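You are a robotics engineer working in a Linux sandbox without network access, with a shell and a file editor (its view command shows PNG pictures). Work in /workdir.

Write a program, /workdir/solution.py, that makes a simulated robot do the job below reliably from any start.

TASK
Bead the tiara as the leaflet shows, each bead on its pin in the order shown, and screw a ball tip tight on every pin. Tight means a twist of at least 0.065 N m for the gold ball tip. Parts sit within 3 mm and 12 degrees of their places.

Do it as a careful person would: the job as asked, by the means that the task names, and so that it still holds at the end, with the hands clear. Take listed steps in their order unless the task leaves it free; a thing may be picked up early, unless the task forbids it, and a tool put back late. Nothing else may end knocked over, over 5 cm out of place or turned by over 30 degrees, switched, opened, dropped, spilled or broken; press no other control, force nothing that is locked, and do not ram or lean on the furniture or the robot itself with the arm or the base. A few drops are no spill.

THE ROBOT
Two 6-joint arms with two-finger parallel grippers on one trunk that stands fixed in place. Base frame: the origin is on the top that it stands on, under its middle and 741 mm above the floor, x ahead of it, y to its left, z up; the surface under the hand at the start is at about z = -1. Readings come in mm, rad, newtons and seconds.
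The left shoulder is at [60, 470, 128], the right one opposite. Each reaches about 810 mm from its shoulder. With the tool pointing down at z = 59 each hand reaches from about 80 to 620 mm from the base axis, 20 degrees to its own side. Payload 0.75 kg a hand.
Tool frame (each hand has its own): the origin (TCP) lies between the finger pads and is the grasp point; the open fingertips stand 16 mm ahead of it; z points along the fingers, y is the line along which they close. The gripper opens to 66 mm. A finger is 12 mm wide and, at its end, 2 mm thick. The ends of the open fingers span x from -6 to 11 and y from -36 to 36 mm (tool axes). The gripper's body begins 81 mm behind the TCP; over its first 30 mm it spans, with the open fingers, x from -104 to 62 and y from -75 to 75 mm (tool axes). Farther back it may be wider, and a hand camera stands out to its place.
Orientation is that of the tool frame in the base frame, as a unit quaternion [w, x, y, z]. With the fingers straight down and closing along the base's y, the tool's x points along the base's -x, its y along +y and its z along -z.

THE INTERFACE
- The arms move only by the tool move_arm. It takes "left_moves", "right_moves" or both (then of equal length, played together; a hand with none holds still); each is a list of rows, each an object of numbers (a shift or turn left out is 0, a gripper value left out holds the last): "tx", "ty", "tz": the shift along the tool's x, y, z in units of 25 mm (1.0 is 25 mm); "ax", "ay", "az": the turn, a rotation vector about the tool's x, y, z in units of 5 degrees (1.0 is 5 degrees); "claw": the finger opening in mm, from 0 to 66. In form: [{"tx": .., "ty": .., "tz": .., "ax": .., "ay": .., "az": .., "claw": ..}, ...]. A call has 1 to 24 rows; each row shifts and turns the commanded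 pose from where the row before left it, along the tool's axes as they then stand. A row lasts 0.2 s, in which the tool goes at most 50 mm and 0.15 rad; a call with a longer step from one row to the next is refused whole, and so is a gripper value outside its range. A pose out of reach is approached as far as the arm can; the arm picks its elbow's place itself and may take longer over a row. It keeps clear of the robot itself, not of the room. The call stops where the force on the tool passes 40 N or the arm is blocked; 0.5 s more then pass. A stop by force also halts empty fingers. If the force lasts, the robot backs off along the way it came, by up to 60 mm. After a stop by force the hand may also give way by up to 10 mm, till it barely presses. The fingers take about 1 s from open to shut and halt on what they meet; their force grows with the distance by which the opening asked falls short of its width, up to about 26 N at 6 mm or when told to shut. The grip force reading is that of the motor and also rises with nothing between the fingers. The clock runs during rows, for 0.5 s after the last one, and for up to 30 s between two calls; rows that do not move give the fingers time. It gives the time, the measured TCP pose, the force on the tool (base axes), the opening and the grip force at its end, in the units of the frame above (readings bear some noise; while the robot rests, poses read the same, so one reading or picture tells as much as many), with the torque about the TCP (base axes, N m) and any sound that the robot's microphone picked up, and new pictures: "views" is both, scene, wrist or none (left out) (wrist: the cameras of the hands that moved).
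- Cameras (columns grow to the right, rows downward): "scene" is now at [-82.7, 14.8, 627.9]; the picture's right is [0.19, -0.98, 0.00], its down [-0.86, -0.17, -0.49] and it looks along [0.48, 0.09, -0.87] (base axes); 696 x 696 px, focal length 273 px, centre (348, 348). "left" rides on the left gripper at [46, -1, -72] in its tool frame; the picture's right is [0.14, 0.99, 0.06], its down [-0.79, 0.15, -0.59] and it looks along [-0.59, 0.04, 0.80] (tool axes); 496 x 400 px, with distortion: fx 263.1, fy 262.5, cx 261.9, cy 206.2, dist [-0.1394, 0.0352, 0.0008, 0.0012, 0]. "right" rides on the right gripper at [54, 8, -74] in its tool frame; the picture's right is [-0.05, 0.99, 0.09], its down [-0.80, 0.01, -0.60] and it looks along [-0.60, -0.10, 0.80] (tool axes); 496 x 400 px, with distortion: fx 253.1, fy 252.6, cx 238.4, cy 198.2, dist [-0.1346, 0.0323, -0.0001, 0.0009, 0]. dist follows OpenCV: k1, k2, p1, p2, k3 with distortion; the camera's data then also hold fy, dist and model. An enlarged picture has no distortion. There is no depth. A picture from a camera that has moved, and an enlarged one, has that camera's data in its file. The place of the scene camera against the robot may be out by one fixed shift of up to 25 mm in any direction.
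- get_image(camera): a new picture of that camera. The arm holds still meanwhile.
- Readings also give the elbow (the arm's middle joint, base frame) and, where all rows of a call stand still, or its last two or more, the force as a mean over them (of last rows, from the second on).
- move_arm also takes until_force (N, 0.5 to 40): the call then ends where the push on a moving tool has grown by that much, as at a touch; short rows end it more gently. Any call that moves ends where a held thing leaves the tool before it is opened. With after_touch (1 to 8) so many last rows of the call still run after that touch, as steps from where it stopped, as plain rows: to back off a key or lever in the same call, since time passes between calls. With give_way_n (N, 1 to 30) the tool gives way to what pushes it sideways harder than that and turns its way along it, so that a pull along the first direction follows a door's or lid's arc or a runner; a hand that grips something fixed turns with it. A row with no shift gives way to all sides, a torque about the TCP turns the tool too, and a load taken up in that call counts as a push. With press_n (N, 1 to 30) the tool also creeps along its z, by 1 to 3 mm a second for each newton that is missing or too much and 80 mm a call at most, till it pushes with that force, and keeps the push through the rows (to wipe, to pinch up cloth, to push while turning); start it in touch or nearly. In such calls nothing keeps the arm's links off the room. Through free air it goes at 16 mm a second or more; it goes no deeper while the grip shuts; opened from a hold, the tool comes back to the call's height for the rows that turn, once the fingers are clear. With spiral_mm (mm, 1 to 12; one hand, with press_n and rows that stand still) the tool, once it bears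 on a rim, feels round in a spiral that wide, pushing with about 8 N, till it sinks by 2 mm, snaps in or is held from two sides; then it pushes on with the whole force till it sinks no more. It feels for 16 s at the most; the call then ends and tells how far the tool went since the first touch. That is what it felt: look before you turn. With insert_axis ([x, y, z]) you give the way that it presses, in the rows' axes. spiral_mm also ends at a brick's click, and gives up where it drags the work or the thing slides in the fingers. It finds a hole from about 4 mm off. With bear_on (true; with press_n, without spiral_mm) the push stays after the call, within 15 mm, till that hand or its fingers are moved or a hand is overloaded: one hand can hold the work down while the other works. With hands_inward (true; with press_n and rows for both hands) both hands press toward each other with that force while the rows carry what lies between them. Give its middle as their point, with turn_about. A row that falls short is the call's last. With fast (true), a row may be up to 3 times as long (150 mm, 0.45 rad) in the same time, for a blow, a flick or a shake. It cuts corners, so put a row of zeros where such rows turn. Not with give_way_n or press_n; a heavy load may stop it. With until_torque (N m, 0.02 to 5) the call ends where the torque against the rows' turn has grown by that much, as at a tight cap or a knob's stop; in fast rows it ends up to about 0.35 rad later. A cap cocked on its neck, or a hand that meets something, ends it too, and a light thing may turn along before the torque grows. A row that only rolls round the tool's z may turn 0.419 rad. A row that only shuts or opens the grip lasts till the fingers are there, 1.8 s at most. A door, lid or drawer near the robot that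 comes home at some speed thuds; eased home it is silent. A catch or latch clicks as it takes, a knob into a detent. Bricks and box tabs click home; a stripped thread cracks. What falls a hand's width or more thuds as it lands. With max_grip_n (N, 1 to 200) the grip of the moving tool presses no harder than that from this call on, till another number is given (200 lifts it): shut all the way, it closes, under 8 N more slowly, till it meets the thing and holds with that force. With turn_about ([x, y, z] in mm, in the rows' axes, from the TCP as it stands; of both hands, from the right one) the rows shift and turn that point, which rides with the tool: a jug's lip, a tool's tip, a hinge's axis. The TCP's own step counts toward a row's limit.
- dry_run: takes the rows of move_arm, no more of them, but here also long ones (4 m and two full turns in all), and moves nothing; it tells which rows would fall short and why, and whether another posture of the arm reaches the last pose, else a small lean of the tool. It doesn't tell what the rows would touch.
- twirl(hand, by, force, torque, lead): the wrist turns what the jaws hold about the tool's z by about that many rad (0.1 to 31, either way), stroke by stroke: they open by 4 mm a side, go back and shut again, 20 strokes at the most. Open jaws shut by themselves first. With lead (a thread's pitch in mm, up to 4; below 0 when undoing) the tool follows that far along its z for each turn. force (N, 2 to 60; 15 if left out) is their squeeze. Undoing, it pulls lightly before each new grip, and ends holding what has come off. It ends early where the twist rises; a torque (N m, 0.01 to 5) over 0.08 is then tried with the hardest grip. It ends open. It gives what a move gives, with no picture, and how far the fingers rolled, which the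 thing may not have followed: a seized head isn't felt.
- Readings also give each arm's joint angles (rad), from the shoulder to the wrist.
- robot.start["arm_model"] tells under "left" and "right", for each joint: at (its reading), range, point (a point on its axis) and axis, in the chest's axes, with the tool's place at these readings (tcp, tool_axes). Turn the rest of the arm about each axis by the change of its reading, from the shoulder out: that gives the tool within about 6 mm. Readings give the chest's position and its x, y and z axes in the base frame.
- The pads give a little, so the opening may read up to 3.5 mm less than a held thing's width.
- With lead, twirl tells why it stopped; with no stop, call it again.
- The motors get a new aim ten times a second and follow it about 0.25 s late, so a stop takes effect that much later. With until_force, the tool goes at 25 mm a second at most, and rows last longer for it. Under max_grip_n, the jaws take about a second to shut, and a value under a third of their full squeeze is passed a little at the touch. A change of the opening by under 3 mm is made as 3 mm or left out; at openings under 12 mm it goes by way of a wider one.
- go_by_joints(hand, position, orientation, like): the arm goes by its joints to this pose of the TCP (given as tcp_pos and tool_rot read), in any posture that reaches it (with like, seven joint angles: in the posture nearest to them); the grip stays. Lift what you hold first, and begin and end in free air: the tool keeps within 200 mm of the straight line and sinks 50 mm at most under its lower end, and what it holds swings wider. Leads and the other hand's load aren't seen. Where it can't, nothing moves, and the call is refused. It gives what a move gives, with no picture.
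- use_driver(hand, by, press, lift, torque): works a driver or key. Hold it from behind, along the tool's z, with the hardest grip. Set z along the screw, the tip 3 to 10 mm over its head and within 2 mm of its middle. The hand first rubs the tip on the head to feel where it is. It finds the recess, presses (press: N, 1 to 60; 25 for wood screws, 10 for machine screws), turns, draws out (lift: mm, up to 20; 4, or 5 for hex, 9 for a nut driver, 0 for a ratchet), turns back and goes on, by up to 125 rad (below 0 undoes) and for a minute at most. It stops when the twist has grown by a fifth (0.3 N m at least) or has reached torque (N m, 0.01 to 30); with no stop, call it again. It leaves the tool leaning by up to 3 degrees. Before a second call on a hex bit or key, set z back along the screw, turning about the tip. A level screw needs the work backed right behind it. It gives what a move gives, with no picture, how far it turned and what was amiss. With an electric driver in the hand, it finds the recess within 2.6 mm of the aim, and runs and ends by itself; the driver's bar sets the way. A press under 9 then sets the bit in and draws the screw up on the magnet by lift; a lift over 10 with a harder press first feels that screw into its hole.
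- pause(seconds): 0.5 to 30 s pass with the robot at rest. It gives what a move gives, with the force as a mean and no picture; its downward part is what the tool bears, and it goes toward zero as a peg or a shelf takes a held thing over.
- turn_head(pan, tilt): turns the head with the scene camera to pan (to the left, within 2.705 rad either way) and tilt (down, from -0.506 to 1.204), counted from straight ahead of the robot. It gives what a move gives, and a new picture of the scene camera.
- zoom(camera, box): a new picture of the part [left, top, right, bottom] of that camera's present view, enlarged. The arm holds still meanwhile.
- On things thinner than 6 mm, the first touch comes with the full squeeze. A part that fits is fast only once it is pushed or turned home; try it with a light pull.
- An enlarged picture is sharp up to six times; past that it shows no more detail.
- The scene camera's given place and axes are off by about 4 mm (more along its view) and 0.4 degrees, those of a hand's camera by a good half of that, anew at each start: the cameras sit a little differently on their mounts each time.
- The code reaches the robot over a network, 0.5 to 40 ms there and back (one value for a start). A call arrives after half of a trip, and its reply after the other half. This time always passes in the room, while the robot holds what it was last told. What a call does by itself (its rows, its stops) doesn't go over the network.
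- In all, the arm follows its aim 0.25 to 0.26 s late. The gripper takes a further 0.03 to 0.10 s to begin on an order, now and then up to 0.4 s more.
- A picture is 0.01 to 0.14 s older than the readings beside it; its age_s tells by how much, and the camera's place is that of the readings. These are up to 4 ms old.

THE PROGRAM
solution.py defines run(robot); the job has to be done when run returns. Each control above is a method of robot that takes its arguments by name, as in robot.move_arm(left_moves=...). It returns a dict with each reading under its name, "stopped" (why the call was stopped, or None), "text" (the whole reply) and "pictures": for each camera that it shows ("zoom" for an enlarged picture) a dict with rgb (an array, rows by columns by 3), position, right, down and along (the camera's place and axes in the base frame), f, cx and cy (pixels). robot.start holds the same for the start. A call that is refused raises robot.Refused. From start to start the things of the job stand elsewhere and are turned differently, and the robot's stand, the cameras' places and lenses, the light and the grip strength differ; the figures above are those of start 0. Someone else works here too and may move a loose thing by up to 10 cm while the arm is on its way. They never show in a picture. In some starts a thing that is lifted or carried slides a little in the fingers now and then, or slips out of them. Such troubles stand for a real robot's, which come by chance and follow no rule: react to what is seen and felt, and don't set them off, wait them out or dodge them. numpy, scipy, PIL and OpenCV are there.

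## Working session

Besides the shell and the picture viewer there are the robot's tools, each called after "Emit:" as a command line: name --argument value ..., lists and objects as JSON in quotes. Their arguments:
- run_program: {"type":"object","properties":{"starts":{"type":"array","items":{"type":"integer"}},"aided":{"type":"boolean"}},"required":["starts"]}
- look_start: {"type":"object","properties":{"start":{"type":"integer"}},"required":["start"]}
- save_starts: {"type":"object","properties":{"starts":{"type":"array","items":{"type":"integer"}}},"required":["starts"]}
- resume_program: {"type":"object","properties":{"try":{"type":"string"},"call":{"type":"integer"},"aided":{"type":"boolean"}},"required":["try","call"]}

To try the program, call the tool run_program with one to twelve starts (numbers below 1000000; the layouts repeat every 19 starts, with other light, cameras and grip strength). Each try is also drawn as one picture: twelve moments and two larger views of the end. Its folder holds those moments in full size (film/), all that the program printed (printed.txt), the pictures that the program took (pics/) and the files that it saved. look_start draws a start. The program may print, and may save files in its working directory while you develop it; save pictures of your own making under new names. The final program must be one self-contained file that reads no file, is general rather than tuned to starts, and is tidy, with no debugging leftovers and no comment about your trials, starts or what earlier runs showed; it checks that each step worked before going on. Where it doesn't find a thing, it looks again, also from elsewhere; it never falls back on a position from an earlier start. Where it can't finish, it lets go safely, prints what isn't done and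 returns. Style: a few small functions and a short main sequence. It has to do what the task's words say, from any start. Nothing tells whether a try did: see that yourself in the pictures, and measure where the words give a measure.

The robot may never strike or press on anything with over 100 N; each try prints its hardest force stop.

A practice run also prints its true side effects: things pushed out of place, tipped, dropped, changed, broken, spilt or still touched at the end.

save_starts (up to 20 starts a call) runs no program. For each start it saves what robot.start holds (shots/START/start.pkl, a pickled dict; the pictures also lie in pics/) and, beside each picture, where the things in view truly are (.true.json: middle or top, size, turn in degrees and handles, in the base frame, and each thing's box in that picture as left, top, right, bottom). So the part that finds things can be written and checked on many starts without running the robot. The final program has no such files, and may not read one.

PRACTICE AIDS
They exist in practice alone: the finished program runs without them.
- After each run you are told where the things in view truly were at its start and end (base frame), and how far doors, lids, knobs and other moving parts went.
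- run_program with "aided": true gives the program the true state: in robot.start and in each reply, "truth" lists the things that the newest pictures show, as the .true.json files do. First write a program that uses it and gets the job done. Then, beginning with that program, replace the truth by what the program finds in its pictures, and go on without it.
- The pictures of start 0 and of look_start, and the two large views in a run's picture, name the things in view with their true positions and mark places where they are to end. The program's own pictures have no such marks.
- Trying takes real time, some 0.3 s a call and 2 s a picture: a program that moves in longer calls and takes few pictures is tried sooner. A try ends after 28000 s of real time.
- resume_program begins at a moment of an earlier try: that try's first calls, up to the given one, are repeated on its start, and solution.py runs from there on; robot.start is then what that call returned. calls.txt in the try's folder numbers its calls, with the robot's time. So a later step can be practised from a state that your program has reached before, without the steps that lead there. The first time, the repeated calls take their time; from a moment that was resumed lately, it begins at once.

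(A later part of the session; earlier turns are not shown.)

```bash
cd /workdir && cat src/c_things.py
```

```text
# ---------------------------------------------------------------- shapes of the things

GOLD = (0.6, 0.3, -0.9, 0.15)
THREAD_START = 2.8  # how far a pin's end goes into a ball tip before the thread takes


def barrel(height, *radii):
    """Profile of a bead, from its radii between the middle and an end."""
    half = list(zip(radii, np.array([0, 0.4, 0.7, 0.9, 1]) * height / 2))
    return half + [(r, -z) for r, z in half[1:]]


# For each kind of part: its profile about its middle, the tint of its edge, and its looks (red and blue against green, shine).
KINDS = {
    "purple bead": (barrel(19.1, 11, 10.6, 9.4, 7.8, 6.7), (0.2, -0.7, 0.5, 0.25), (0.55, 0.67, 0.25)),
    "red bead": (barrel(16.1, 9, 8.6, 7.6, 6.3, 5.3), (0.7, -0.5, -0.2, 0.25), (1.09, 0.07, 0.42)),
    "white bead": (barrel(13.1, 7.65, 7.35, 6.7, 5.6, 4.5), (0.0, 0.1, 0.5, 0.7), (0.04, -0.07, 0.07)),
    "blue bead": (barrel(19.2, 7, 6.9, 6.55, 6.1, 5.45), (-0.7, 0.1, 0.6, 0.2), (-0.74, 0.37, 0.08)),
    "green bead": (barrel(16.1, 9, 8.6, 7.6, 6.3, 5.3), (-0.5, 0.7, -0.2, 0.25), (-0.67, -0.52, 0.32)),
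    "yellow bead": (barrel(13.1, 7.65, 7.35, 6.7, 5.6, 4.5), GOLD, (0.23, -1.16, 0.44)),
    "ball tip": ([(4.5, -7.7), (6.3, -5.2), (7, -2.8), (7, 1.8), (6.3, 4.4), (4.1, 6.8), (1.5, 7.7)], GOLD, (0.27, -0.72, 0.63)),
}


class Kind:
    """Shape of a bead or of a ball tip at the size of the kit."""

    def __init__(self, name, size):
        profile, self.tint, self.looks = KINDS[name]
        self.name, self.is_bead, self.solid = name, name.endswith("bead"), lathe(profile) * size
        self.radius, self.height = self.solid[:, 0].max(), np.ptp(self.solid[:, 2])
        self.reach, self.bore = max(self.radius, self.height / 2), (3.2 if self.is_bead else 2.2) * size

    def depth(self, axis):
        """How far it reaches below its middle when its axis points that way."""
        return -(self.solid @ standing(axis)[2]).min()

    def rim(self, view, pose, radius):
        """A circle round the hole that faces the camera, if one does."""
        facing = unit(view.camera.p - pose.p) @ pose.axis
        if (abs(facing) if self.is_bead else -facing) > 0.3:
            return pose(lathe([(radius * self.bore, np.sign(facing) * self.height / 2)], 24))

    def outline(self, view, pose):
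        points, normals = view.outline([pose(self.solid)])
        rim = self.rim(view, pose, 1)
        if rim is None:
            return points, normals
        rim, outward = view.outline([rim])
        return np.vstack([points, rim]), np.vstack([normals, -outward])

    def hole_shows(self, view, pose):
        """Above 0 where the hole is seen as dark as it should be at this pose, below 0 where it is missing."""
        if self.rim(view, pose, 1) is None:
            return 0.0
        hole, face = (view.sample(view.log, view.project(self.rim(view, pose, radius))[None]).max(2) for radius in (0.6, 1.3))
        return np.tanh(np.median(face - hole) / 0.3) - 0.4

    def rests(self):
        """The directions in which its axis may point when it lies loose."""
        leans = np.radians([70, 90] if self.is_bead else [83, 106])
        lying = [level(a) * np.sin(lean) + UP * np.cos(lean) for lean in leans for a in range(0, 360, 15)]
        return [UP] + (lying[:36] if self.is_bead else lying + [-UP])

    def colour_shows(self, view, pixel, scale, grey):
        """Whether hue and shine round a pixel are those of this kind; scale is in px per mm."""
        rings = np.multiply.outer([0, 0.15, 0.3, 0.45, 0.6, 0.7], lathe([(1, 0)], 16)[:, :2])
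        colours = view.sample(view.log, pixel + rings * self.radius * scale)
        body = colours[3:].reshape(-1, 3)
        looks = np.r_[hue(body) - grey, 0.4 * (colours[:5, :, 2].max() - np.median(body[:, 2]))]
        nearest = min(KINDS, key=lambda name: length(looks - KINDS[name][2]))
        bright = self.name != "white bead" or np.median(body) > np.median(view.log[::8, ::8].max(2)) - 0.1
        return nearest == self.name and bright and length(looks - self.looks) < 0.15 + 0.35 * length(self.looks)

    def spots(self, view, point, grey):
        """Strength and pixel of each place where the kind shows; point is one at about that distance."""
        scale, ring, rim = view.px_per_mm(point), lathe([(1, 0)], 16)[:, :2], 20
        small = cv2.GaussianBlur(cv2.resize(view.log, None, fx=1 / scale, fy=1 / scale, interpolation=cv2.INTER_AREA), (0, 0), 0.7)
        padded, (rows, columns) = np.pad(small, ((rim, rim), (rim, rim), (0, 0)), "edge"), small.shape[:2]
        inside, outside = ([padded[y:y + rows, x:x + columns] for x, y in np.round(ring * radius + rim).astype(int)]
                           for radius in (0.65 * self.radius, 1.3 * self.reach + 1.5))
        jumps = np.sort([contrast(a - b, self.tint) for a, b in zip(inside, outside)], axis=0)
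        score = cv2.GaussianBlur(jumps[2:8].mean(0), (0, 0), 1.2)
        for y, x in np.argwhere((score == cv2.dilate(score, np.ones((15, 15)))) & (score > 0.2)):
            pixel = (np.array([x, y]) + 0.5) * scale - 0.5
            in_sight = view.shows(pixel, 0.5 * self.radius * scale) and not view.hidden[int(pixel[1]), int(pixel[0])]
            if in_sight and self.colour_shows(view, pixel, scale, grey):
                yield score[y, x], pixel


class Part:
    """A loose part, and the close views that have been taken of it where it lies."""

    def __init__(self, kind, point):
        self.kind, self.pose, self.rays, self.votes = kind, Pose(point), [], 0.0

    def learn(self, view, pixel):
        """Improve the pose by a close view in which the part shows at about the given pixel."""
        start, rests = view.at_height(pixel, self.pose.p[2]), self.kind.rests()
        start = view.align(self.kind, Pose(start, self.pose.R), 4, view.camera.R.T[:2]).p
        reaches = view.px_per_mm(start) * np.array([2, 1.5, 1, 0.7, 0.5, 0.4])
        fits = [view.fit(self.kind, Pose(start, standing(axis)), reaches, [6, 6, 6, 0.02, 0.02, 0.02]) for axis in rests]
        self.votes = self.votes + np.array([share + 0.3 * self.kind.hole_shows(view, pose) for pose, share in fits]) + 0.04 * (np.array(rests)[:, 2] > 0.9)
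        pose, share = view.fit(self.kind, fits[self.votes.argmax()][0], reaches[-3:], [6, 6, 6, 0.05, 0.05, 0.05])
        ray = unit(pose.p - view.camera.p)
        self.rays.append(((np.eye(3) - np.outer(ray, ray) * 0.99) * 2 ** len(self.rays), pose.p))
        self.pose = Pose(np.linalg.solve(sum(w for w, _ in self.rays), sum(w @ p for w, p in self.rays)), standing(pose.axis))
        if self.votes.argmax() == 0:
            self.pose.R = np.eye(3)
        return share


class Pin:
    """A pin of the tiara and the kinds that are on it, from the band up."""

    def __init__(self, name, bearing, top):
        self.name, self.foot, self.top, self.stack = name, -68 * level(-bearing) + UP * 18.5, top, []


class Tiara:
    """The band with its pins, held round a disc in the middle of the board."""

    tint = GOLD

    def __init__(self):
        self.size, self.pose = 1.0, Pose([290, 15, 5])
        self.pins = [Pin(*pin) for pin in (("left outer", 68.1, 42.2), ("left inner", 33.9, 52.6), ("centre", 0, 91.5),
                                           ("right inner", -33.9, 52.6), ("right outer", -68.1, 42.2))]

    def end(self, pin):
        return self.pose(np.r_[pin.foot[:2], pin.top] * self.size)

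    def seat(self, pin, place, kind=None):
        """Where the middle of the part at a place up a pin belongs."""
        kind = kind or pin.stack[place]
        if kind.is_bead:
            return self.pose(pin.foot * self.size) + UP * (sum(below.height for below in pin.stack[:place]) + kind.height / 2)
        return self.end(pin) + UP * (kind.height / 2 - THREAD_START * self.size)

    def worn(self):
        """Solids a little larger than the parts on the pins."""
        return [kind.solid * 1.1 + self.seat(pin, i) for pin in self.pins for i, kind in enumerate(pin.stack)]

    def grey(self, view, pose):
        """The hue of the board round the band."""
        pixels = view.project(pose(lathe([(85, 0), (95, 0)]) * self.size))
        return hue(view.sample(view.log, pixels[view.shows(pixels) & (view.sample(view.hidden, pixels) == 0)]))

    def outline(self, view, pose):
        eye, solids = pose.inverse()(view.camera.p) / self.size, []
        for pin in self.pins:
            rise = pin.top - pin.foot[2]
            solids += [lathe([(4.7, 0), (4.7, -3.8)], 20) + pin.foot, lathe([(1.55, 0), (1.55, rise - 2), (0.7, rise)], 12) + pin.foot]
        for start in range(-120, 120, 8):
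            wall = [(70.2, 0)] if eye @ -level(start + 4) > 70 else []
            solids.append(np.array([-r * level(a) + UP * z for a in (start, start + 8) for r, z in [(65.8, 14.6), (70.2, 14.6)] + wall]))
        return view.outline([pose(solid * self.size) for solid in solids], [(pose * self.pose.inverse())(solid) for solid in self.worn()])


class Leaflet:
    """The leaning card behind the board; its pose is that of the middle of its foot."""

    tint = (0.0, 0.1, 0.4, 0.3)
    half_width, height, lean = 210, 260, 0.577

    def __init__(self):
        self.pose, corners = Pose([500, 0, 0]), block((0, 0), (-self.half_width, self.half_width), (0, self.height))
        self.solid = corners + np.outer(corners[:, 2], [self.lean, 0, 0])

    def outline(self, view, pose):
        return view.outline([pose(self.solid)])


class Fingers:
    """The two fingers at an opening, in the tool's axes."""

    tint = (-0.33, -0.33, -0.33, 0.1)
    END = np.array([[8.2, 0, 15], [8.2, 1.7, 15], [-1.6, 0, 15], [-1.6, 1.7, 15]])
    ROOT = np.array([[15.4, 3, -20], [15.4, 16.5, -20], [-13.5, 3.1, -20], [-13.5, 16.5, -20]])

    def __init__(self, opening):
        self.opening = opening

    def both(self, points):
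        return [(points + [0, self.opening / 2, 0]) * [1, side, 1] for side in (1, -1)]

    def cut(self, z):
        return self.END + (self.ROOT - self.END) * (15 - z) / 35

    def solids(self):
        return self.both(np.vstack([self.END, self.cut(-55)])) + self.both(block((-24, 32), (5, 45), (-36, -55)))

    def outline(self, view, pose):
        points, normals = view.outline([pose(solid) for solid in self.both(np.vstack([self.END, self.ROOT]))])
        near_end = pose.inverse()(points)[:, 2] > -12
        return points[near_end], normals[near_end]
```

```bash
cd /workdir && cat src/d_arm.py src/e_bench.py
```

```text
# ---------------------------------------------------------------- the arms

SIX = [0, 1, 3, 4, 5, 6]


class Chain:
    """Kinematics of one arm whose joints read short by the given offsets."""

    def __init__(self, start, side, offsets=0.0):
        model, chest = start["arm_model"][side], UP * start["chest position"][2]
        self.at, self.limits = np.array(model["at"])[SIX] - offsets, np.array(model["range"])[SIX]
        self.points, self.axes = np.array(model["point"])[SIX] + chest, unit(np.array(model["axis"])[SIX])
        self.tool = Pose(model["tcp"] + chest, turn(rotvec(np.array(model["tool_axes"]).T)))
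        self.shoulder = self.points[1]

    def forward(self, q):
        """The tool's pose and its Jacobian."""
        R, shift, axes, points = np.eye(3), np.zeros(3), [], []
        for axis, point, change in zip(self.axes, self.points, q - self.at):
            axes.append(R @ axis)
            points.append(R @ point + shift)
            R = R @ turn(axis * change)
            shift = points[-1] - R @ point
        tool, axes = Pose(shift, R) * self.tool, np.array(axes)
        return tool, np.vstack([np.cross(axes, tool.p - np.array(points)).T, axes.T])

    def pose(self, q):
        return self.forward(q)[0]

    def inverse(self, goal):
        """Joint angles for a pose of the tool, or None where it lies out of easy reach."""
        wrist, home = goal.p - goal.axis * length(self.tool.p - self.points[4]) - self.shoulder, self.points[4] - self.shoulder
        if not 200 < length(wrist) < 592:
            return None
        swing = (np.arctan2(wrist[1], wrist[0]) - np.arctan2(home[1], home[0])) * self.axes[0, 2]
        q = np.array([self.at[0] + swing, 0.2, 1.4, 0.0, 1.5, 0.0])
        between = self.pose(q).R.T @ goal.R
        q[5] = np.arctan2(between[1, 0] - between[0, 1], between[0, 0] + between[1, 1]) * np.sign(self.axes[5] @ self.tool.axis)
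        for _ in range(25):
            tool, J = self.forward(q)
            step = np.linalg.solve(J, np.r_[goal.p - tool.p, rotvec(goal.R @ tool.R.T)])
            q += step * min(1, 0.4 / (abs(step).max() + 1e-12))
            if abs(step).max() < 1e-4:
                q[5] = (q[5] + np.pi) % (2 * np.pi) - np.pi
                inside = (q > self.limits[:, 0] + 0.07).all() and (q < self.limits[:, 1] - 0.07).all()
                return q if inside and q[4] > 0.4 and abs(q[3]) < 1.6 else None
        return None


class Arm:
    """One arm with its hand and camera; it moves along joint paths and allows for the joints' friction."""

    def __init__(self, robot, side):
        self.robot, self.side, self.lens = robot, side, robot.start["pictures"][side]
        self.nominal = self.chain = Chain(robot.start, side)
        self.read(robot.start)
        self.aim, self.eye = self.q, self.tool.inverse() * camera_of(self.lens)
        self.held, self.grey, outward = None, np.zeros(2), 1 if side == "left" else -1
        self.park, *self.waypoints = (self.nominal.inverse(Pose([x, y * outward, z], pointing_down(0)))
                                      for x, y, z in ((170, 390, 170), (230, 200, 170), (130, 200, 170), (200, 280, 70)))

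    @property
    def tool(self):
        return self.chain.pose(self.q)

    def cloud(self, opening, laden=False):
        """Points on the hand in the tool's axes, and the margin that each needs."""
        fingers, across = Fingers(opening), np.linspace(0, 1, 3)[:, None, None]
        sections = np.array([fingers.cut(z) for z in range(15, -40, -5)])
        sections = (sections[:, :2].reshape(-1, 3) * across + sections[:, 2:].reshape(-1, 3) * (1 - across)).reshape(-1, 3)
        points = np.vstack([*fingers.both(sections), *fingers.both(block((-24, 32), (4, 28), (-36, -62), spacing=20)),
                            block((-24, 27), (-76, 76), (-64, -100), spacing=20), block((-104, -45), (-25, 25), (-86, -145), spacing=26),
                            self.eye(block((-14, 14), (-14, 14), (-28, 2), spacing=16)), block((-36, 36), (-36, 36), (-115, -235), spacing=40)])
        if laden and self.held:
            points = np.vstack([points, self.held.pose(self.held.kind.solid[::4])])
        return points, 0.5 + 0.07 * np.maximum(15 - points[:, 2], 0)

    def raised(self, q, rise):
        """Joint angles with the hand higher by that much: straight up, or else swung up at the shoulder."""
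        tool, J = self.chain.forward(q)
        above = self.chain.inverse(tool.moved(UP * rise))
        if above is not None and abs(above - q).max() < 1.2:
            return above
        return q + np.eye(6)[1] * rise * np.sign(J[2, 1]) / max(abs(J[2, 1]), 250)

    def read(self, reply):
        """Take the joint angles that agree best with all readings of a reply."""
        q = np.array(reply[self.side + "_joint angles"])[SIX]
        tool, J = self.nominal.forward(q)
        axes = Rotation.from_quat(np.roll(reply[self.side + "_tool_rot"], -1)).as_matrix()
        weight = 1 / np.repeat([0.15, 0.001], 3)
        miss = np.r_[reply[self.side + "_tcp_pos"] - tool.p, rotvec(axes @ tool.R.T)] * weight
        self.q = q + np.linalg.lstsq(np.vstack([J * weight[:, None], np.eye(6) / 0.0006]), np.r_[miss, np.zeros(6)], rcond=None)[0]
        self.opening, self.reply = reply[self.side + "_gripper_width"], reply

    def slack(self, q):
        """By how much the command has to lead each joint: its sag and its friction."""
        reach = length((self.nominal.pose(q).p - self.nominal.shoulder)[:2])
        return np.array([0, 15 - 0.062 * reach, 0, 0, 0, 0]) / 1e3, np.array([1.2, 2.5 + 0.023 * reach, 6.5, 3.5, 2.5, 2]) / 1e3

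    def rows(self, a, b, speed):
        """Rows of move_arm that take the command from joint angles a to b."""
        for count in range(1, 200):
            poses = [self.nominal.pose(q) for q in np.linspace(a, b, count + 1)]
            steps = [before.inverse() * after for before, after in zip(poses, poses[1:])]
            steps = np.array([np.r_[step.p / 25, np.degrees(rotvec(step.R)) / 5] for step in steps])
            if length(steps[:, :3]).max() * 25 < speed * 0.2 and length(steps[:, 3:]).max() < 1.6:
                break
        return [dict(zip(("tx", "ty", "tz", "ax", "ay", "az"), step.tolist())) for step in steps]

    def play(self, rows, **options):
        """Run rows; tells whether a twist that was asked for ended them."""
        for i in range(0, len(rows), 24):
            self.read(self.robot.move_arm(**{self.side + "_moves": rows[i:i + 24]}, **options))
            if self.reply["stopped"]:
                self.aim = self.q
                if "torque grew" not in self.reply["stopped"]:
                    raise Setback(f"the {self.side} arm was {self.reply['stopped']}")
                return True
        return False

    def follow(self, path, speed=200, opening=None, touching=False):
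        """Move through a list of joint angles; the fingers go to the given opening meanwhile."""
        before = last = self.q
        lag, rows = self.aim - self.q, []
        for goal in path:
            sag, friction = self.slack(goal)
            way = np.where(abs(goal - last) > 8e-4, np.sign(goal - last), 0)
            lag = np.where(way != 0, sag + way * friction, lag)
            for aim, pace in [(last + lag, 200)] * (speed < 100) + [(goal + lag, speed)]:
                rows, self.aim = rows + self.rows(self.aim, aim, pace), aim
            before, last = last, goal
        if opening is not None:
            rows[0]["claw"] = float(opening)
        self.play(rows + [{}])
        if not touching:
            likely = np.where((self.q - before) * way > 0.003, lag, np.clip(self.aim - self.q, sag - friction, sag + friction))
            self.aim = self.aim + (self.q + likely - self.aim) * (0.5 if speed < 100 else 0.9)

    def glide(self, goal, speed=50, **options):
        """Move the tool straight to a pose nearby."""
        now = self.tool
        twist, count = rotvec(goal.R @ now.R.T), 1 + int(length(goal.p - now.p) / 40)
        path = [self.chain.inverse(now.moved((goal.p - now.p) * t, twist * t)) for t in np.arange(1, count + 1) / count]
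        if any(q is None or abs(q[5] - self.q[5]) > np.pi for q in path):
            raise Setback(f"a pose is out of the {self.side} arm's reach")
        self.follow(path, speed, **options)

    def rise(self, height):
        self.glide(self.tool.moved(UP * height))

    def roll(self, by, **options):
        """Turn the hand about the tool's z; tells whether the twist stopped it."""
        count, self.aim = 1 + int(abs(by) / 0.25), self.aim - np.eye(6)[5] * by
        return self.play([{"az": float(np.degrees(by / count) / 5)}] * count + [{}], **options)

    def grip(self, opening):
        self.play([{"claw": float(opening)}, {}])

    def look(self, point, radius):
        """A view of what lies round a point, with the fingers marked as hiding."""
        view = enlarge(self.robot, self.side, self.lens, self.tool * self.eye, point, radius)
        view.hide(self.tool(solid) for solid in Fingers(self.opening).solids())
        return view


# ---------------------------------------------------------------- the bench and ways through it

HOVER = 22
SPINS = np.array([turn(UP * np.radians(spin)) for spin in range(0, 360, 15)])


class Bench:
    """What stands on the table, and where a hand may go among it."""

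    PEGS = np.array(list(product((-101, -41, 19), (-236, -181, -126, 126, 181, 236), [4])))
    CLIPS = np.array([-68 * level(131), -68 * level(-131)]) + UP * 19
    MOUNTS = np.array([[0, 0, 50, 56]] + [[60, y, top, radius] for y in (470, -470) for top, radius in ((170, 75), (14, 103))])

    def __init__(self):
        self.tiara, self.leaflet, self.loose = Tiara(), Leaflet(), []
        self.board = self.tiara.pose

    def slabs(self, points):
        """For table, board, disc and band: how far points lie outside each, and how far above it."""
        x, y, z = np.moveaxis(self.board.inverse()(points) / self.tiara.size, -1, 0)
        r = np.hypot(x, y)
        outside = [r * 0 - 1e3, np.maximum(abs(x + 23.5) - 120.5, abs(y) - 282), r - 66, np.maximum(abs(r - 68) - 2.5, x - 48)]
        return np.array(outside) * self.tiara.size, np.array([z + 11.5, z, z - 12, z - 15]) * self.tiara.size

    def floor(self, point):
        """The point under a point on which a thing would come to rest."""
        outside, above = self.slabs(point)
        return point - UP * above[:3][outside[:3] < 0].min()

    def is_open(self, point):
        """Whether a loose part can lie at a point: not on the robot's own mounts, nor in the band."""
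        in_band = self.slabs(point)[0][3] < 4
        return point[0] > -20 and not in_band and (length(self.MOUNTS[:, :2] - point[:2]) > self.MOUNTS[:, 3]).all()

    def columns(self, but):
        """Top middle and radius of each upright round obstacle."""
        tiara, size = self.tiara, self.tiara.size
        found = [[*top, 1.5] for top in self.board(self.PEGS * size)] + [[*top, 9] for top in self.board(self.CLIPS * size)]
        found += [[*part.pose.p + UP * part.kind.reach, part.kind.reach + 1] for part in self.loose if part is not but]
        for pin in tiara.pins:
            found += [[*tiara.pose(pin.foot * size), 5]] + [[*tiara.end(pin), 4]] * (pin is not but)
            found += [[*tiara.seat(pin, i) + UP * kind.height * 0.4, kind.radius] for i, kind in enumerate(pin.stack) if pin is not but]
        return np.vstack([found, self.MOUNTS])

    def clearings(self, arms, but):
        """Level spots, clear of other things, that both hands can reach; the roomiest first."""
        columns, found = self.columns(but), []
        for point in product(range(110, 420, 20), range(-120, 121, 20), [0]):
            spot = self.floor(np.array(point, float))
            ground = [self.floor(spot + 14 * level(a))[2] for a in range(0, 360, 45)]
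            room = min((length(columns[:, :2] - spot[:2]) - columns[:, 3]).min(), self.gaps(spot[None] + UP * 20, columns)[4, 0] - 70)
            reached = all(length(spot + UP * 240 - arm.chain.shoulder) < 585 for arm in arms)
            if reached and room > 22 and np.ptp(ground) < 1 and self.slabs(spot)[0][3] > 14:
                found.append((min(room, 45) + 0.5 * spot[2] - 0.05 * length(spot - self.tiara.pose.p), spot))
        return [spot for _, spot in sorted(found, key=lambda item: -item[0])]

    def gaps(self, points, columns):
        """The distance of each point from each obstacle."""
        outside, above = self.slabs(points)
        x, y, z = self.leaflet.pose.inverse()(points).T
        card = np.maximum.reduce([(z * Leaflet.lean - x) * 0.86 - 4, abs(y) - Leaflet.half_width - 4, z - Leaflet.height - 4])
        lamp, wall = length(np.c_[x - 60, y - 350, z - 300]) - 100, 170 - x
        pole = np.hypot(points[:, 0] + 0.13 * points[:, 2], points[:, 1]) - 42
        near = columns[length(columns[:, :2] - points[:, :2].mean(0)) < 220 + columns[:, 3]]
        beside = np.hypot(points[:, 0] - near[:, :1], points[:, 1] - near[:, 1:2]) - near[:, 3:]
        return np.vstack([np.maximum(outside, above), card, lamp, wall, pole, np.maximum(beside, points[:, 2] - near[:, 2:3])])

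    def room(self, arm, pose):
        cloud, margin = arm.cloud(arm.opening)
        return (self.gaps(pose(cloud), self.columns(None)) - margin).min()

    def stances(self, arm, site, tilt, point, opening, but=None, rise=HOVER, leeway=0):
        """Cost and pose of each way to have a site at a point of the tool, tilted against the site's axis; best first."""
        poses = [Pose(site.p - R @ point, R) for R in site.R @ SPINS @ pointing_down(0, tilt) if R[2, 2] < -0.45 and abs(R[2, 1]) < 0.3]
        if not poses:
            return []
        (cloud, margin), columns, found = arm.cloud(opening), self.columns(but), []
        for pose in poses:
            gaps = (self.gaps(pose(cloud), columns) - margin).min(1)
            q = arm.chain.inverse(pose) if gaps.min() > -leeway else None
            if q is not None and arm.chain.inverse(pose.moved(UP * rise)) is not None:
                strain = 0.1 * q[5] ** 2 + 0.3 * q[3] ** 2 + 3 * np.exp(-3 * q[2]) + 10 * abs(pose.R[2, 1])
                found.append((3 * np.exp(-gaps / 5).sum() + 10 * max(-gaps.min(), 0) + strain, pose))
        return sorted(found, key=first)

    def shortfall(self, arm, path):
        """By how much the hand comes too near to anything along a list of joint angles; more room is asked far from both ends."""
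        (cloud, margin), columns = arm.cloud(arm.opening, laden=True), self.columns(None)
        steps = [q for a, b in zip(path, path[1:]) for q in np.linspace(a, b, 2 + int(abs(b - a).max() / 0.03))]
        hands = [arm.chain.pose(q)(cloud) for q in steps]
        gaps = np.array([(self.gaps(hand, columns) - margin).min() for hand in hands])
        out, back = (0.2 * np.array([length(hand - hands[end]).mean() for hand in hands]) + min(gaps[end], 2) - 2 for end in (0, -1))
        return (np.minimum(np.minimum(out, back), 10) - gaps).max()

    def route(self, arm, goal):
        """Joint angles that lead to a goal, as low over the table as is safe."""
        tried = []
        for via, rises in product([[]] + [[q] for q in arm.waypoints], sorted(product((0, 25, 55, 100, 160), repeat=2), key=sum)):
            path = [arm.raised(arm.q, rises[0]), *via, arm.raised(goal, rises[1]), goal]
            tried.append((self.shortfall(arm, [arm.q] + path), path))
            if tried[-1][0] <= 0:
                break
        shortfall, path = min(tried, key=first)
        if shortfall > 8:
            raise Setback(f"there is no free way for the {arm.side} arm")
        return path
```

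```bash
cd /workdir && cat src/f_cell.py src/g_pick.py
```

```text
# ---------------------------------------------------------------- finding things and getting the arms true

class Cell:
    """The robot at its bench."""

    def __init__(self, robot):
        self.robot, self.bench, self.arms = robot, Bench(), [Arm(robot, side) for side in ("left", "right")]
        self.tiara, self.lens, self.head, self.grey = self.bench.tiara, None, None, np.zeros(2)

    def travel(self, arm, goal, opening=None):
        """Take an arm through free air to the given joint angles."""
        for _ in range(2):
            arm.follow(self.bench.route(arm, goal), opening=opening)
            if abs(arm.q - goal).max() < 0.06:
                return
        raise Setback(f"the {arm.side} arm falls short of its goal")

    def park(self, arms):
        for arm in arms:
            if abs(arm.q - arm.park).max() > 0.06:
                self.travel(arm, arm.park)

    def go(self, arm, pose, opening=None):
        """Take a tool to a pose in free air, with the other arm out of the way."""
        goal = arm.chain.inverse(pose)
        if goal is None:
            raise Setback(f"a pose is out of the {arm.side} arm's reach")
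        self.park(other for other in self.arms if other is not arm)
        self.travel(arm, goal, opening)

    def overlook(self, point, radius):
        return enlarge(self.robot, "scene", self.lens, self.head, np.array(point, float), radius)

    def find_kit(self, pan=0.0):
        """Find tiara and leaflet from the head; gives the view that shows them."""
        self.lens = self.robot.turn_head(pan=pan, tilt=1.1)["pictures"]["scene"]
        self.head = camera_of(self.lens)
        view, tiara = self.overlook([400, 15, 60], 380), self.tiara
        starts = [view.align(tiara, Pose([290, 15, z]), 170) for z in (-40, 5, 50)]
        pose, share = best(view.fit(tiara, view.align(tiara, start.moved(0, UP * yaw), 12), [4, 4, 3, 2, 2], [20, 20, 20, 0.005, 0.005, 0.05])
                           for start in starts for yaw in (-0.1, 0, 0.1))
        if share < 0.55:
            raise Setback("the tiara is not seen")
        self.grey, tiara.pose = tiara.grey(view, pose), Pose(view.at_height(view.project(pose.p), 5), pose.R)
        self.bench.board = tiara.pose
        self.find_leaflet(view)
        return view

    def find_leaflet(self, view):
        leaflet, near = self.bench.leaflet, self.tiara.pose * Pose([150, -10, -9])
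        starts = [view.align(leaflet, near.moved(UP * z, UP * yaw), 90) for z in (-15, 15) for yaw in (-0.12, -0.04, 0.04, 0.12)]
        pose, share = best(view.fit(leaflet, start, [12, 8, 6, 4, 3, 2], [30, 30, 15, 0.005, 0.01, 0.1]) for start in starts)
        leaflet.pose = Pose(view.at_height(view.project(pose.p), near.p[2]), pose.R) if share > 0.55 else near * Pose([-40, 0, 0])

    def true_eye(self, arm):
        """Find where a hand's camera sits, from the sight of its open fingers."""
        view = enlarge(self.robot, arm.side, arm.lens, arm.eye, np.array([3.0, 0, 0]), 45)
        pose, share = view.fit(Fingers(arm.opening), Pose([0, 0, 0]), [12, 12, 8, 6, 4, 3, 2], [3, 3, 3, 0.001, 0.001, 0.001])
        if share > 0.6:
            arm.eye = pose.inverse() * arm.eye
        return share > 0.6

    def sight_tiara(self, arm, doubt):
        """The tiara's pose per unit of size in the axes of a hand's camera, or None; doubt is in mm."""
        tiara = self.tiara
        view = arm.look(tiara.pose([-15, 0, 20]), 100 + doubt)
        starts = [view.align(tiara, tiara.pose.moved(UP * z * doubt), 10 + 1.5 * doubt) for z in (-0.5, 0, 0.5)]
        pose, share = best(view.fit(tiara, view.align(tiara, start.moved(0, UP * yaw * (doubt + 20)), 6), [6, 6, 4, 4, 3, 2, 2], [15] * 3 + [0.06] * 3)
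                           for start in starts for yaw in (-0.002, 0, 0.002))
        if share > 0.55:
            arm.grey, seen = tiara.grey(view, pose), view.camera.inverse() * pose
            return Pose(seen.p / tiara.size, seen.R)

    def solve(self, sightings, near):
        """Find the tiara's pose and size and each joint's offset, so that all sightings agree."""
        def unpack(x):
            return Pose(x[:3], turn(UP * x[3])), x[4], dict(zip(self.arms, x[5:].reshape(2, 6)))

        def misses(x):
            pose, size, offsets = unpack(x)
            told = [arm.nominal.pose(q + offsets[arm]) * arm.eye * Pose(seen.p * size, seen.R) for arm, q, seen in sightings]
            return np.r_[(x - prior) / doubt, np.ravel([np.r_[(t([-30, 0, 20]) - pose([-30, 0, 20])) / 0.6, rotvec(t.R @ pose.R.T) / 0.006] for t in told])]

        prior = np.r_[near.p, rotvec(near.R)[2], 1, np.zeros(12)]
        doubt = np.r_[25, 25, 10, 0.015, 0.05, np.radians([0.8, 0.8, 0.8, 3, 2, 5] * 2)]
        rough = least_squares(misses, prior, x_scale=doubt, loss="soft_l1", f_scale=2, max_nfev=30)
        self.tiara.pose, self.tiara.size, offsets = unpack(least_squares(misses, rough.x, x_scale=doubt, loss="cauchy", f_scale=3, max_nfev=15).x)
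        self.bench.board = self.tiara.pose
        for arm in self.arms:
            arm.chain = Chain(self.robot.start, arm.side, offsets[arm])

    def viewpoints(self, arm):
        """Poses from which a hand sees the tiara, each as unlike the earlier ones as can be."""
        poses = []
        for gap, lean, tilt, yaw in product((190, 140), (0, -0.35, 0.35), (0, -15, 15, -30, 30), range(0, 360, 30)):
            R = pointing_down(yaw, tilt) @ turn([lean, 0, 0])
            poses.append(Pose(self.tiara.pose([-15, 0, 20]) - R @ [-25, 0, gap], R))
        poses = [(pose, arm.chain.inverse(pose.moved(pose.axis * -10))) for pose in poses if self.bench.room(arm, pose) > 25]
        poses = [(pose, q * [3, 3, 3, 1, 1, 0.5]) for pose, q in poses if q is not None and abs(q[5]) < 2.6]
        apart = np.full(len(poses), np.inf)
        for _ in range(min(len(poses), 14)):
            pose, q = poses[apart.argmax()]
            apart = np.minimum(apart, [length(other - q) for _, other in poses])
            yield pose

    def calibrate(self):
        """Look at the tiara from many sides with both hands, to learn where the hands truly are."""
        sightings, near = [], self.tiara.pose
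        for arm in self.arms:
            count, eye_found = 0, self.true_eye(arm)
            for pose in self.viewpoints(arm):
                if count < 8 and arm.chain.inverse(pose) is not None:
                    self.go(arm, pose)
                    eye_found, seen = eye_found or self.true_eye(arm), self.sight_tiara(arm, 40 / (1 + 2 * count))
                    if seen:
                        sightings, count = sightings + [(arm, arm.q, seen)], count + 1
                        self.solve(sightings, near)
            if count < 4:
                raise Setback(f"the {arm.side} hand does not see the tiara well enough")

    def get_ready(self):
        """Find the kit, true up hands and head on the tiara, and find the loose parts."""
        for arm in self.arms:
            arm.follow([arm.park], opening=66)
        view = self.find_kit()
        self.calibrate()
        self.true_head(view)
        self.survey()

    def true_head(self, view):
        tiara = self.tiara
        starts = [view.align(tiara, tiara.pose.moved(view.camera.axis * depth), 40) for depth in (-25, 0, 25)]
        pose, _ = best(view.fit(tiara, start, [4, 4, 3, 2, 2], [20, 20, 20, 0.003, 0.003, 0.01]) for start in starts)
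        view.camera = self.head = self.head.moved(tiara.pose.p - pose.p)
        self.find_leaflet(view)
        self.kinds = {name: Kind(name, tiara.size) for name in KINDS}

    def parts_in(self, view, point, grey, kinds):
        """Strength, pixel and likely place of each loose part that a view shows."""
        view.hide([self.bench.leaflet.pose(self.bench.leaflet.solid), *self.tiara.worn()])
        for kind in kinds:
            for strength, pixel in kind.spots(view, point, grey):
                above = view.at_height(pixel, self.tiara.pose.p[2] + kind.radius)
                place = view.at_height(pixel, self.bench.floor(above)[2] + kind.radius)
                if self.bench.is_open(place):
                    yield strength, pixel, Part(kind, place)

    def survey(self):
        """Find the loose parts from the head."""
        self.park(self.arms)
        found = []
        for point in product((110, 360), (-280, 10, 300), [0]):
            found += self.parts_in(self.overlook(point, 165), np.array(point), self.grey, self.kinds.values())
        self.bench.loose = []
        for _, _, part in sorted(found, key=lambda seen: -seen[0]):
            if all(length(part.pose.p - other.pose.p) > 11 for other in self.bench.loose):
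                self.bench.loose.append(part)


# ---------------------------------------------------------------- picking up and setting down

LEANS = {0: 8, 8: 10, 16: 13, None: 30}  # the cost of setting a part down at each lean (degrees), or just as it lay


class Held(Part):
    """A part as it sits in the fingers of a tool that takes it at a pose: they centre it, and square it if they can."""

    def __init__(self, part, tool):
        inside = tool.inverse() * part.pose
        axis = inside.axis * (-1 if part.kind.is_bead and inside.axis[2] > 0 else 1)
        super().__init__(part.kind, inside.p * [1, 0, 1])
        self.crosswise, self.tilt_as_taken = abs(axis[1]) > 0.35, tilt_of(tool.R[2])
        self.pose.R = inside.R if self.crosswise else pointing_down(0, tilt_of(axis)).T


def pinch(part, slant):
    """Where the middle of a part is to sit in the axes of a tool that is so many degrees off the vertical."""
    below = (part.kind.depth(part.pose.axis) - 2 - 4 * np.sin(np.radians(slant))) / np.cos(np.radians(min(slant, 70)))
    return np.array([3.3 if part.kind.is_bead or slant > 3 else 0.7, 0, np.clip(15 - below, 9, 12)])


def span(kind):
    """The opening with which the fingers come and go."""
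    return 2 * kind.radius + 9


def tilt_of(axis):
    """The tilt in degrees that a tool needs to have an axis, given in its own axes, upright."""
    return np.degrees(np.arctan2(axis[0], -axis[2]))


def watch(cell, arm, part):
    """Take a close view of a loose part and learn from it; tells whether it is there."""
    view = arm.look(part.pose.p, 30)
    seen = [(length(other.pose.p - part.pose.p), pixel) for _, pixel, other in cell.parts_in(view, part.pose.p, arm.grey, [part.kind])]
    off, pixel = min(seen, key=lambda item: item[0], default=(np.inf, None))
    return off < 25 and part.learn(view, pixel) > 0.3


def lookouts(cell, point, gap):
    """The handier arm that can look at a point from a gap beyond its fingers, with cost and pose of each way to do it."""
    for arm in sorted(cell.arms, key=lambda arm: length(arm.chain.shoulder - point) - 60 * (abs(arm.q - arm.park).max() > 0.06)):
        ways = [(cost + abs(tilt + 15) / 15, pose) for tilt in (-30, -15, 0, 38)
                for cost, pose in cell.bench.stances(arm, Pose(point), tilt, np.array([3.3, 0, gap]), 45, rise=0)]
        if ways:
            return arm, sorted(ways, key=first)
    return None, []


def inspect(cell, part):
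    """Look at a part from two sides; tells whether it is there."""
    part.rays, part.votes, rays = [], 0.0, []
    arm, ways = lookouts(cell, part.pose.p, 65)

    def ray(pose):
        return unit(part.pose.p - pose(arm.eye.p))

    while ways and len(part.rays) < 2 and len(rays) < 2 + len(part.rays):
        _, pose = min(ways, key=lambda way: way[0] + sum(15 * max(0.8 - angle(ray(way[1]), other), 0) for other in rays))
        cell.go(arm, pose, 45)
        rays.append(ray(pose))
        if not watch(cell, arm, part) and len(part.rays) > len(rays) - 1:
            part.rays.pop()
    return len(part.rays) == 2


def suspects(cell, kind, near):
    """Parts of a kind: those known, then those that the head sees anew, then those that the hands' cameras find."""
    for again in (False, True):
        if again:
            cell.survey()
        yield from sorted((part for part in cell.bench.loose if part.kind is kind), key=lambda part: length(part.pose.p - near))
    for point in sorted(product(range(50, 540, 120), range(-420, 421, 120), [0]), key=lambda point: length(point - cell.tiara.pose.p)):
        point = cell.bench.floor(np.array(point, float))
        arm, ways = lookouts(cell, point, 150)
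        for _, pose in ways[:1]:
            cell.go(arm, pose, 66)
            for _, _, part in list(cell.parts_in(arm.look(point, 105), point, arm.grey, [kind])):
                cell.bench.loose.append(part)
                yield part


def locate(cell, kind, near):
    """A loose part of a kind, with its pose known from close by."""
    for part in suspects(cell, kind, near):
        if inspect(cell, part):
            return part
        cell.bench.loose.remove(part)
    raise Setback(f"no {kind.name} is found")


def holds(cell, part, tilts, slack=9, leeway=0):
    """Cost, arm, pose and opening of ways to take a part so that its axis has one of the tilts against the tool."""
    kind, opening = part.kind, 2 * part.kind.radius + slack
    sites = [part.pose] + [Pose(part.pose.p, standing(-part.pose.axis))] * kind.is_bead
    for arm, site, tilt in product(cell.arms, sites, tilts):
        point = pinch(part, abs(abs(tilt) - np.degrees(angle(site.axis, UP))))
        for cost, pose in cell.bench.stances(arm, site, tilt, point, opening, part, leeway=leeway)[:1]:
            yield cost + abs(tilt) / 15, arm, pose, opening


def crosswise_holds(cell, part, slack, leeway):
    """The same for taking a lying part by its ends, or askew."""
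    opening = 2 * part.kind.reach + slack + 1
    for arm, tilt in product(cell.arms, (0, 12, -12, 24, -24, 36, -36)):
        for cost, pose in cell.bench.stances(arm, Pose(part.pose.p), tilt, pinch(part, abs(tilt)), opening, part, leeway=leeway):
            along = abs(pose.R[:, 1] @ part.pose.axis)
            if along > 0.4:
                yield cost + abs(tilt) / 15 + 20 * (1 - along), arm, pose, opening


def take(cell, arm, part, pose, opening):
    """Pick a part up with the tool at about the given pose; tells whether it lay as planned and was taken."""
    planned, kind = part.pose, part.kind
    cell.go(arm, pose.moved(UP * HOVER), opening)
    if not watch(cell, arm, part):
        raise Setback(f"the {kind.name} is not where it was seen")
    agreement = part.pose.axis @ planned.axis
    if (abs(agreement) if kind.is_bead else agreement) < np.cos(0.17) or length(part.pose.p - planned.p) > 4:
        return False
    pose = pose.moved(part.pose.p - planned.p)
    arm.glide(pose.moved(UP * 9))
    arm.glide(pose, touching=True)
    arm.grip(0)
    arm.held = Held(part, arm.tool)
    cell.bench.loose.remove(part)
    arm.rise(HOVER)
    check_hold(arm)
    return True


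def check_hold(arm):
    kind = arm.held.kind
    if arm.opening < 2 * kind.radius - 5:
        arm.held = None
        raise Setback(f"the {kind.name} is not in the fingers")


def follow_held(arm, view):
    """Bring the pose of the held part in the fingers up to date; tells how well it fits."""
    check_hold(arm)
    kind, tool = arm.held.kind, arm.tool
    now, sway = tool * arm.held.pose, 0.06 if kind.is_bead else 0.001
    reaches = view.px_per_mm(now.p) * np.array([1.5, 1, 0.7, 0.5, 0.4])
    pose, share = best(view.fit(kind, start, reaches, [1, 0.7, 1.5, sway, sway, 0.001])
                       for start in (now, view.align(kind, now, 5, np.array([UP, tool.R[:, 1] * 0.2]))))
    if share > 0.35:
        arm.held.pose = tool.inverse() * pose
    view.hide([(tool * arm.held.pose)(kind.solid * 1.05)])
    return share


def placing(cell, arm, held, lean, spots):
    """A pose of the tool that has a held part at a lean on one of the spots, handy for the next grip; or None."""
    if held.crosswise and lean is not None:
        return None
    tilt = held.tilt_as_taken if lean is None else tilt_of(held.pose.axis) - np.sign(held.pose.axis[0]) * lean
    middle = UP * held.kind.depth(pointing_down(0, tilt) @ held.pose.axis)
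    for spot in spots:
        for _, pose in cell.bench.stances(arm, Pose(spot + middle), tilt, held.pose.p, 2 * held.kind.reach + 9, held):
            lying = Part(held.kind, spot + middle)
            lying.pose.R = standing(pose.R @ held.pose.axis)
            if lean is not None or lying.pose.axis[2] < -0.7 or any(holds(cell, lying, (0, 54, -54, 66, -66))):
                return pose


def set_down(cell, arm):
    """Set the held part down where both hands can reach it, upright if that can be done."""
    part, spots = arm.held, cell.bench.clearings(cell.arms, None)
    poses = (placing(cell, arm, part, lean, spots) for lean in LEANS)
    pose = next(filter(None, poses), None)
    if pose is None:
        raise Setback(f"there is no place to set the {part.kind.name} down")
    cell.go(arm, pose.moved(UP * HOVER))
    follow_held(arm, arm.look(arm.tool(part.pose.p), 25))
    rest = pose * part.pose
    pose = pose.moved(cell.bench.floor(rest.p) + UP * part.kind.depth(rest.axis) - rest.p)
    arm.glide(pose.moved(UP * 7))
    arm.glide(pose, touching=True)
    arm.grip(arm.opening + 10)
    arm.held = None
    cell.bench.loose.append(Part(part.kind, arm.tool(part.pose.p)))
    arm.rise(HOVER)
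```

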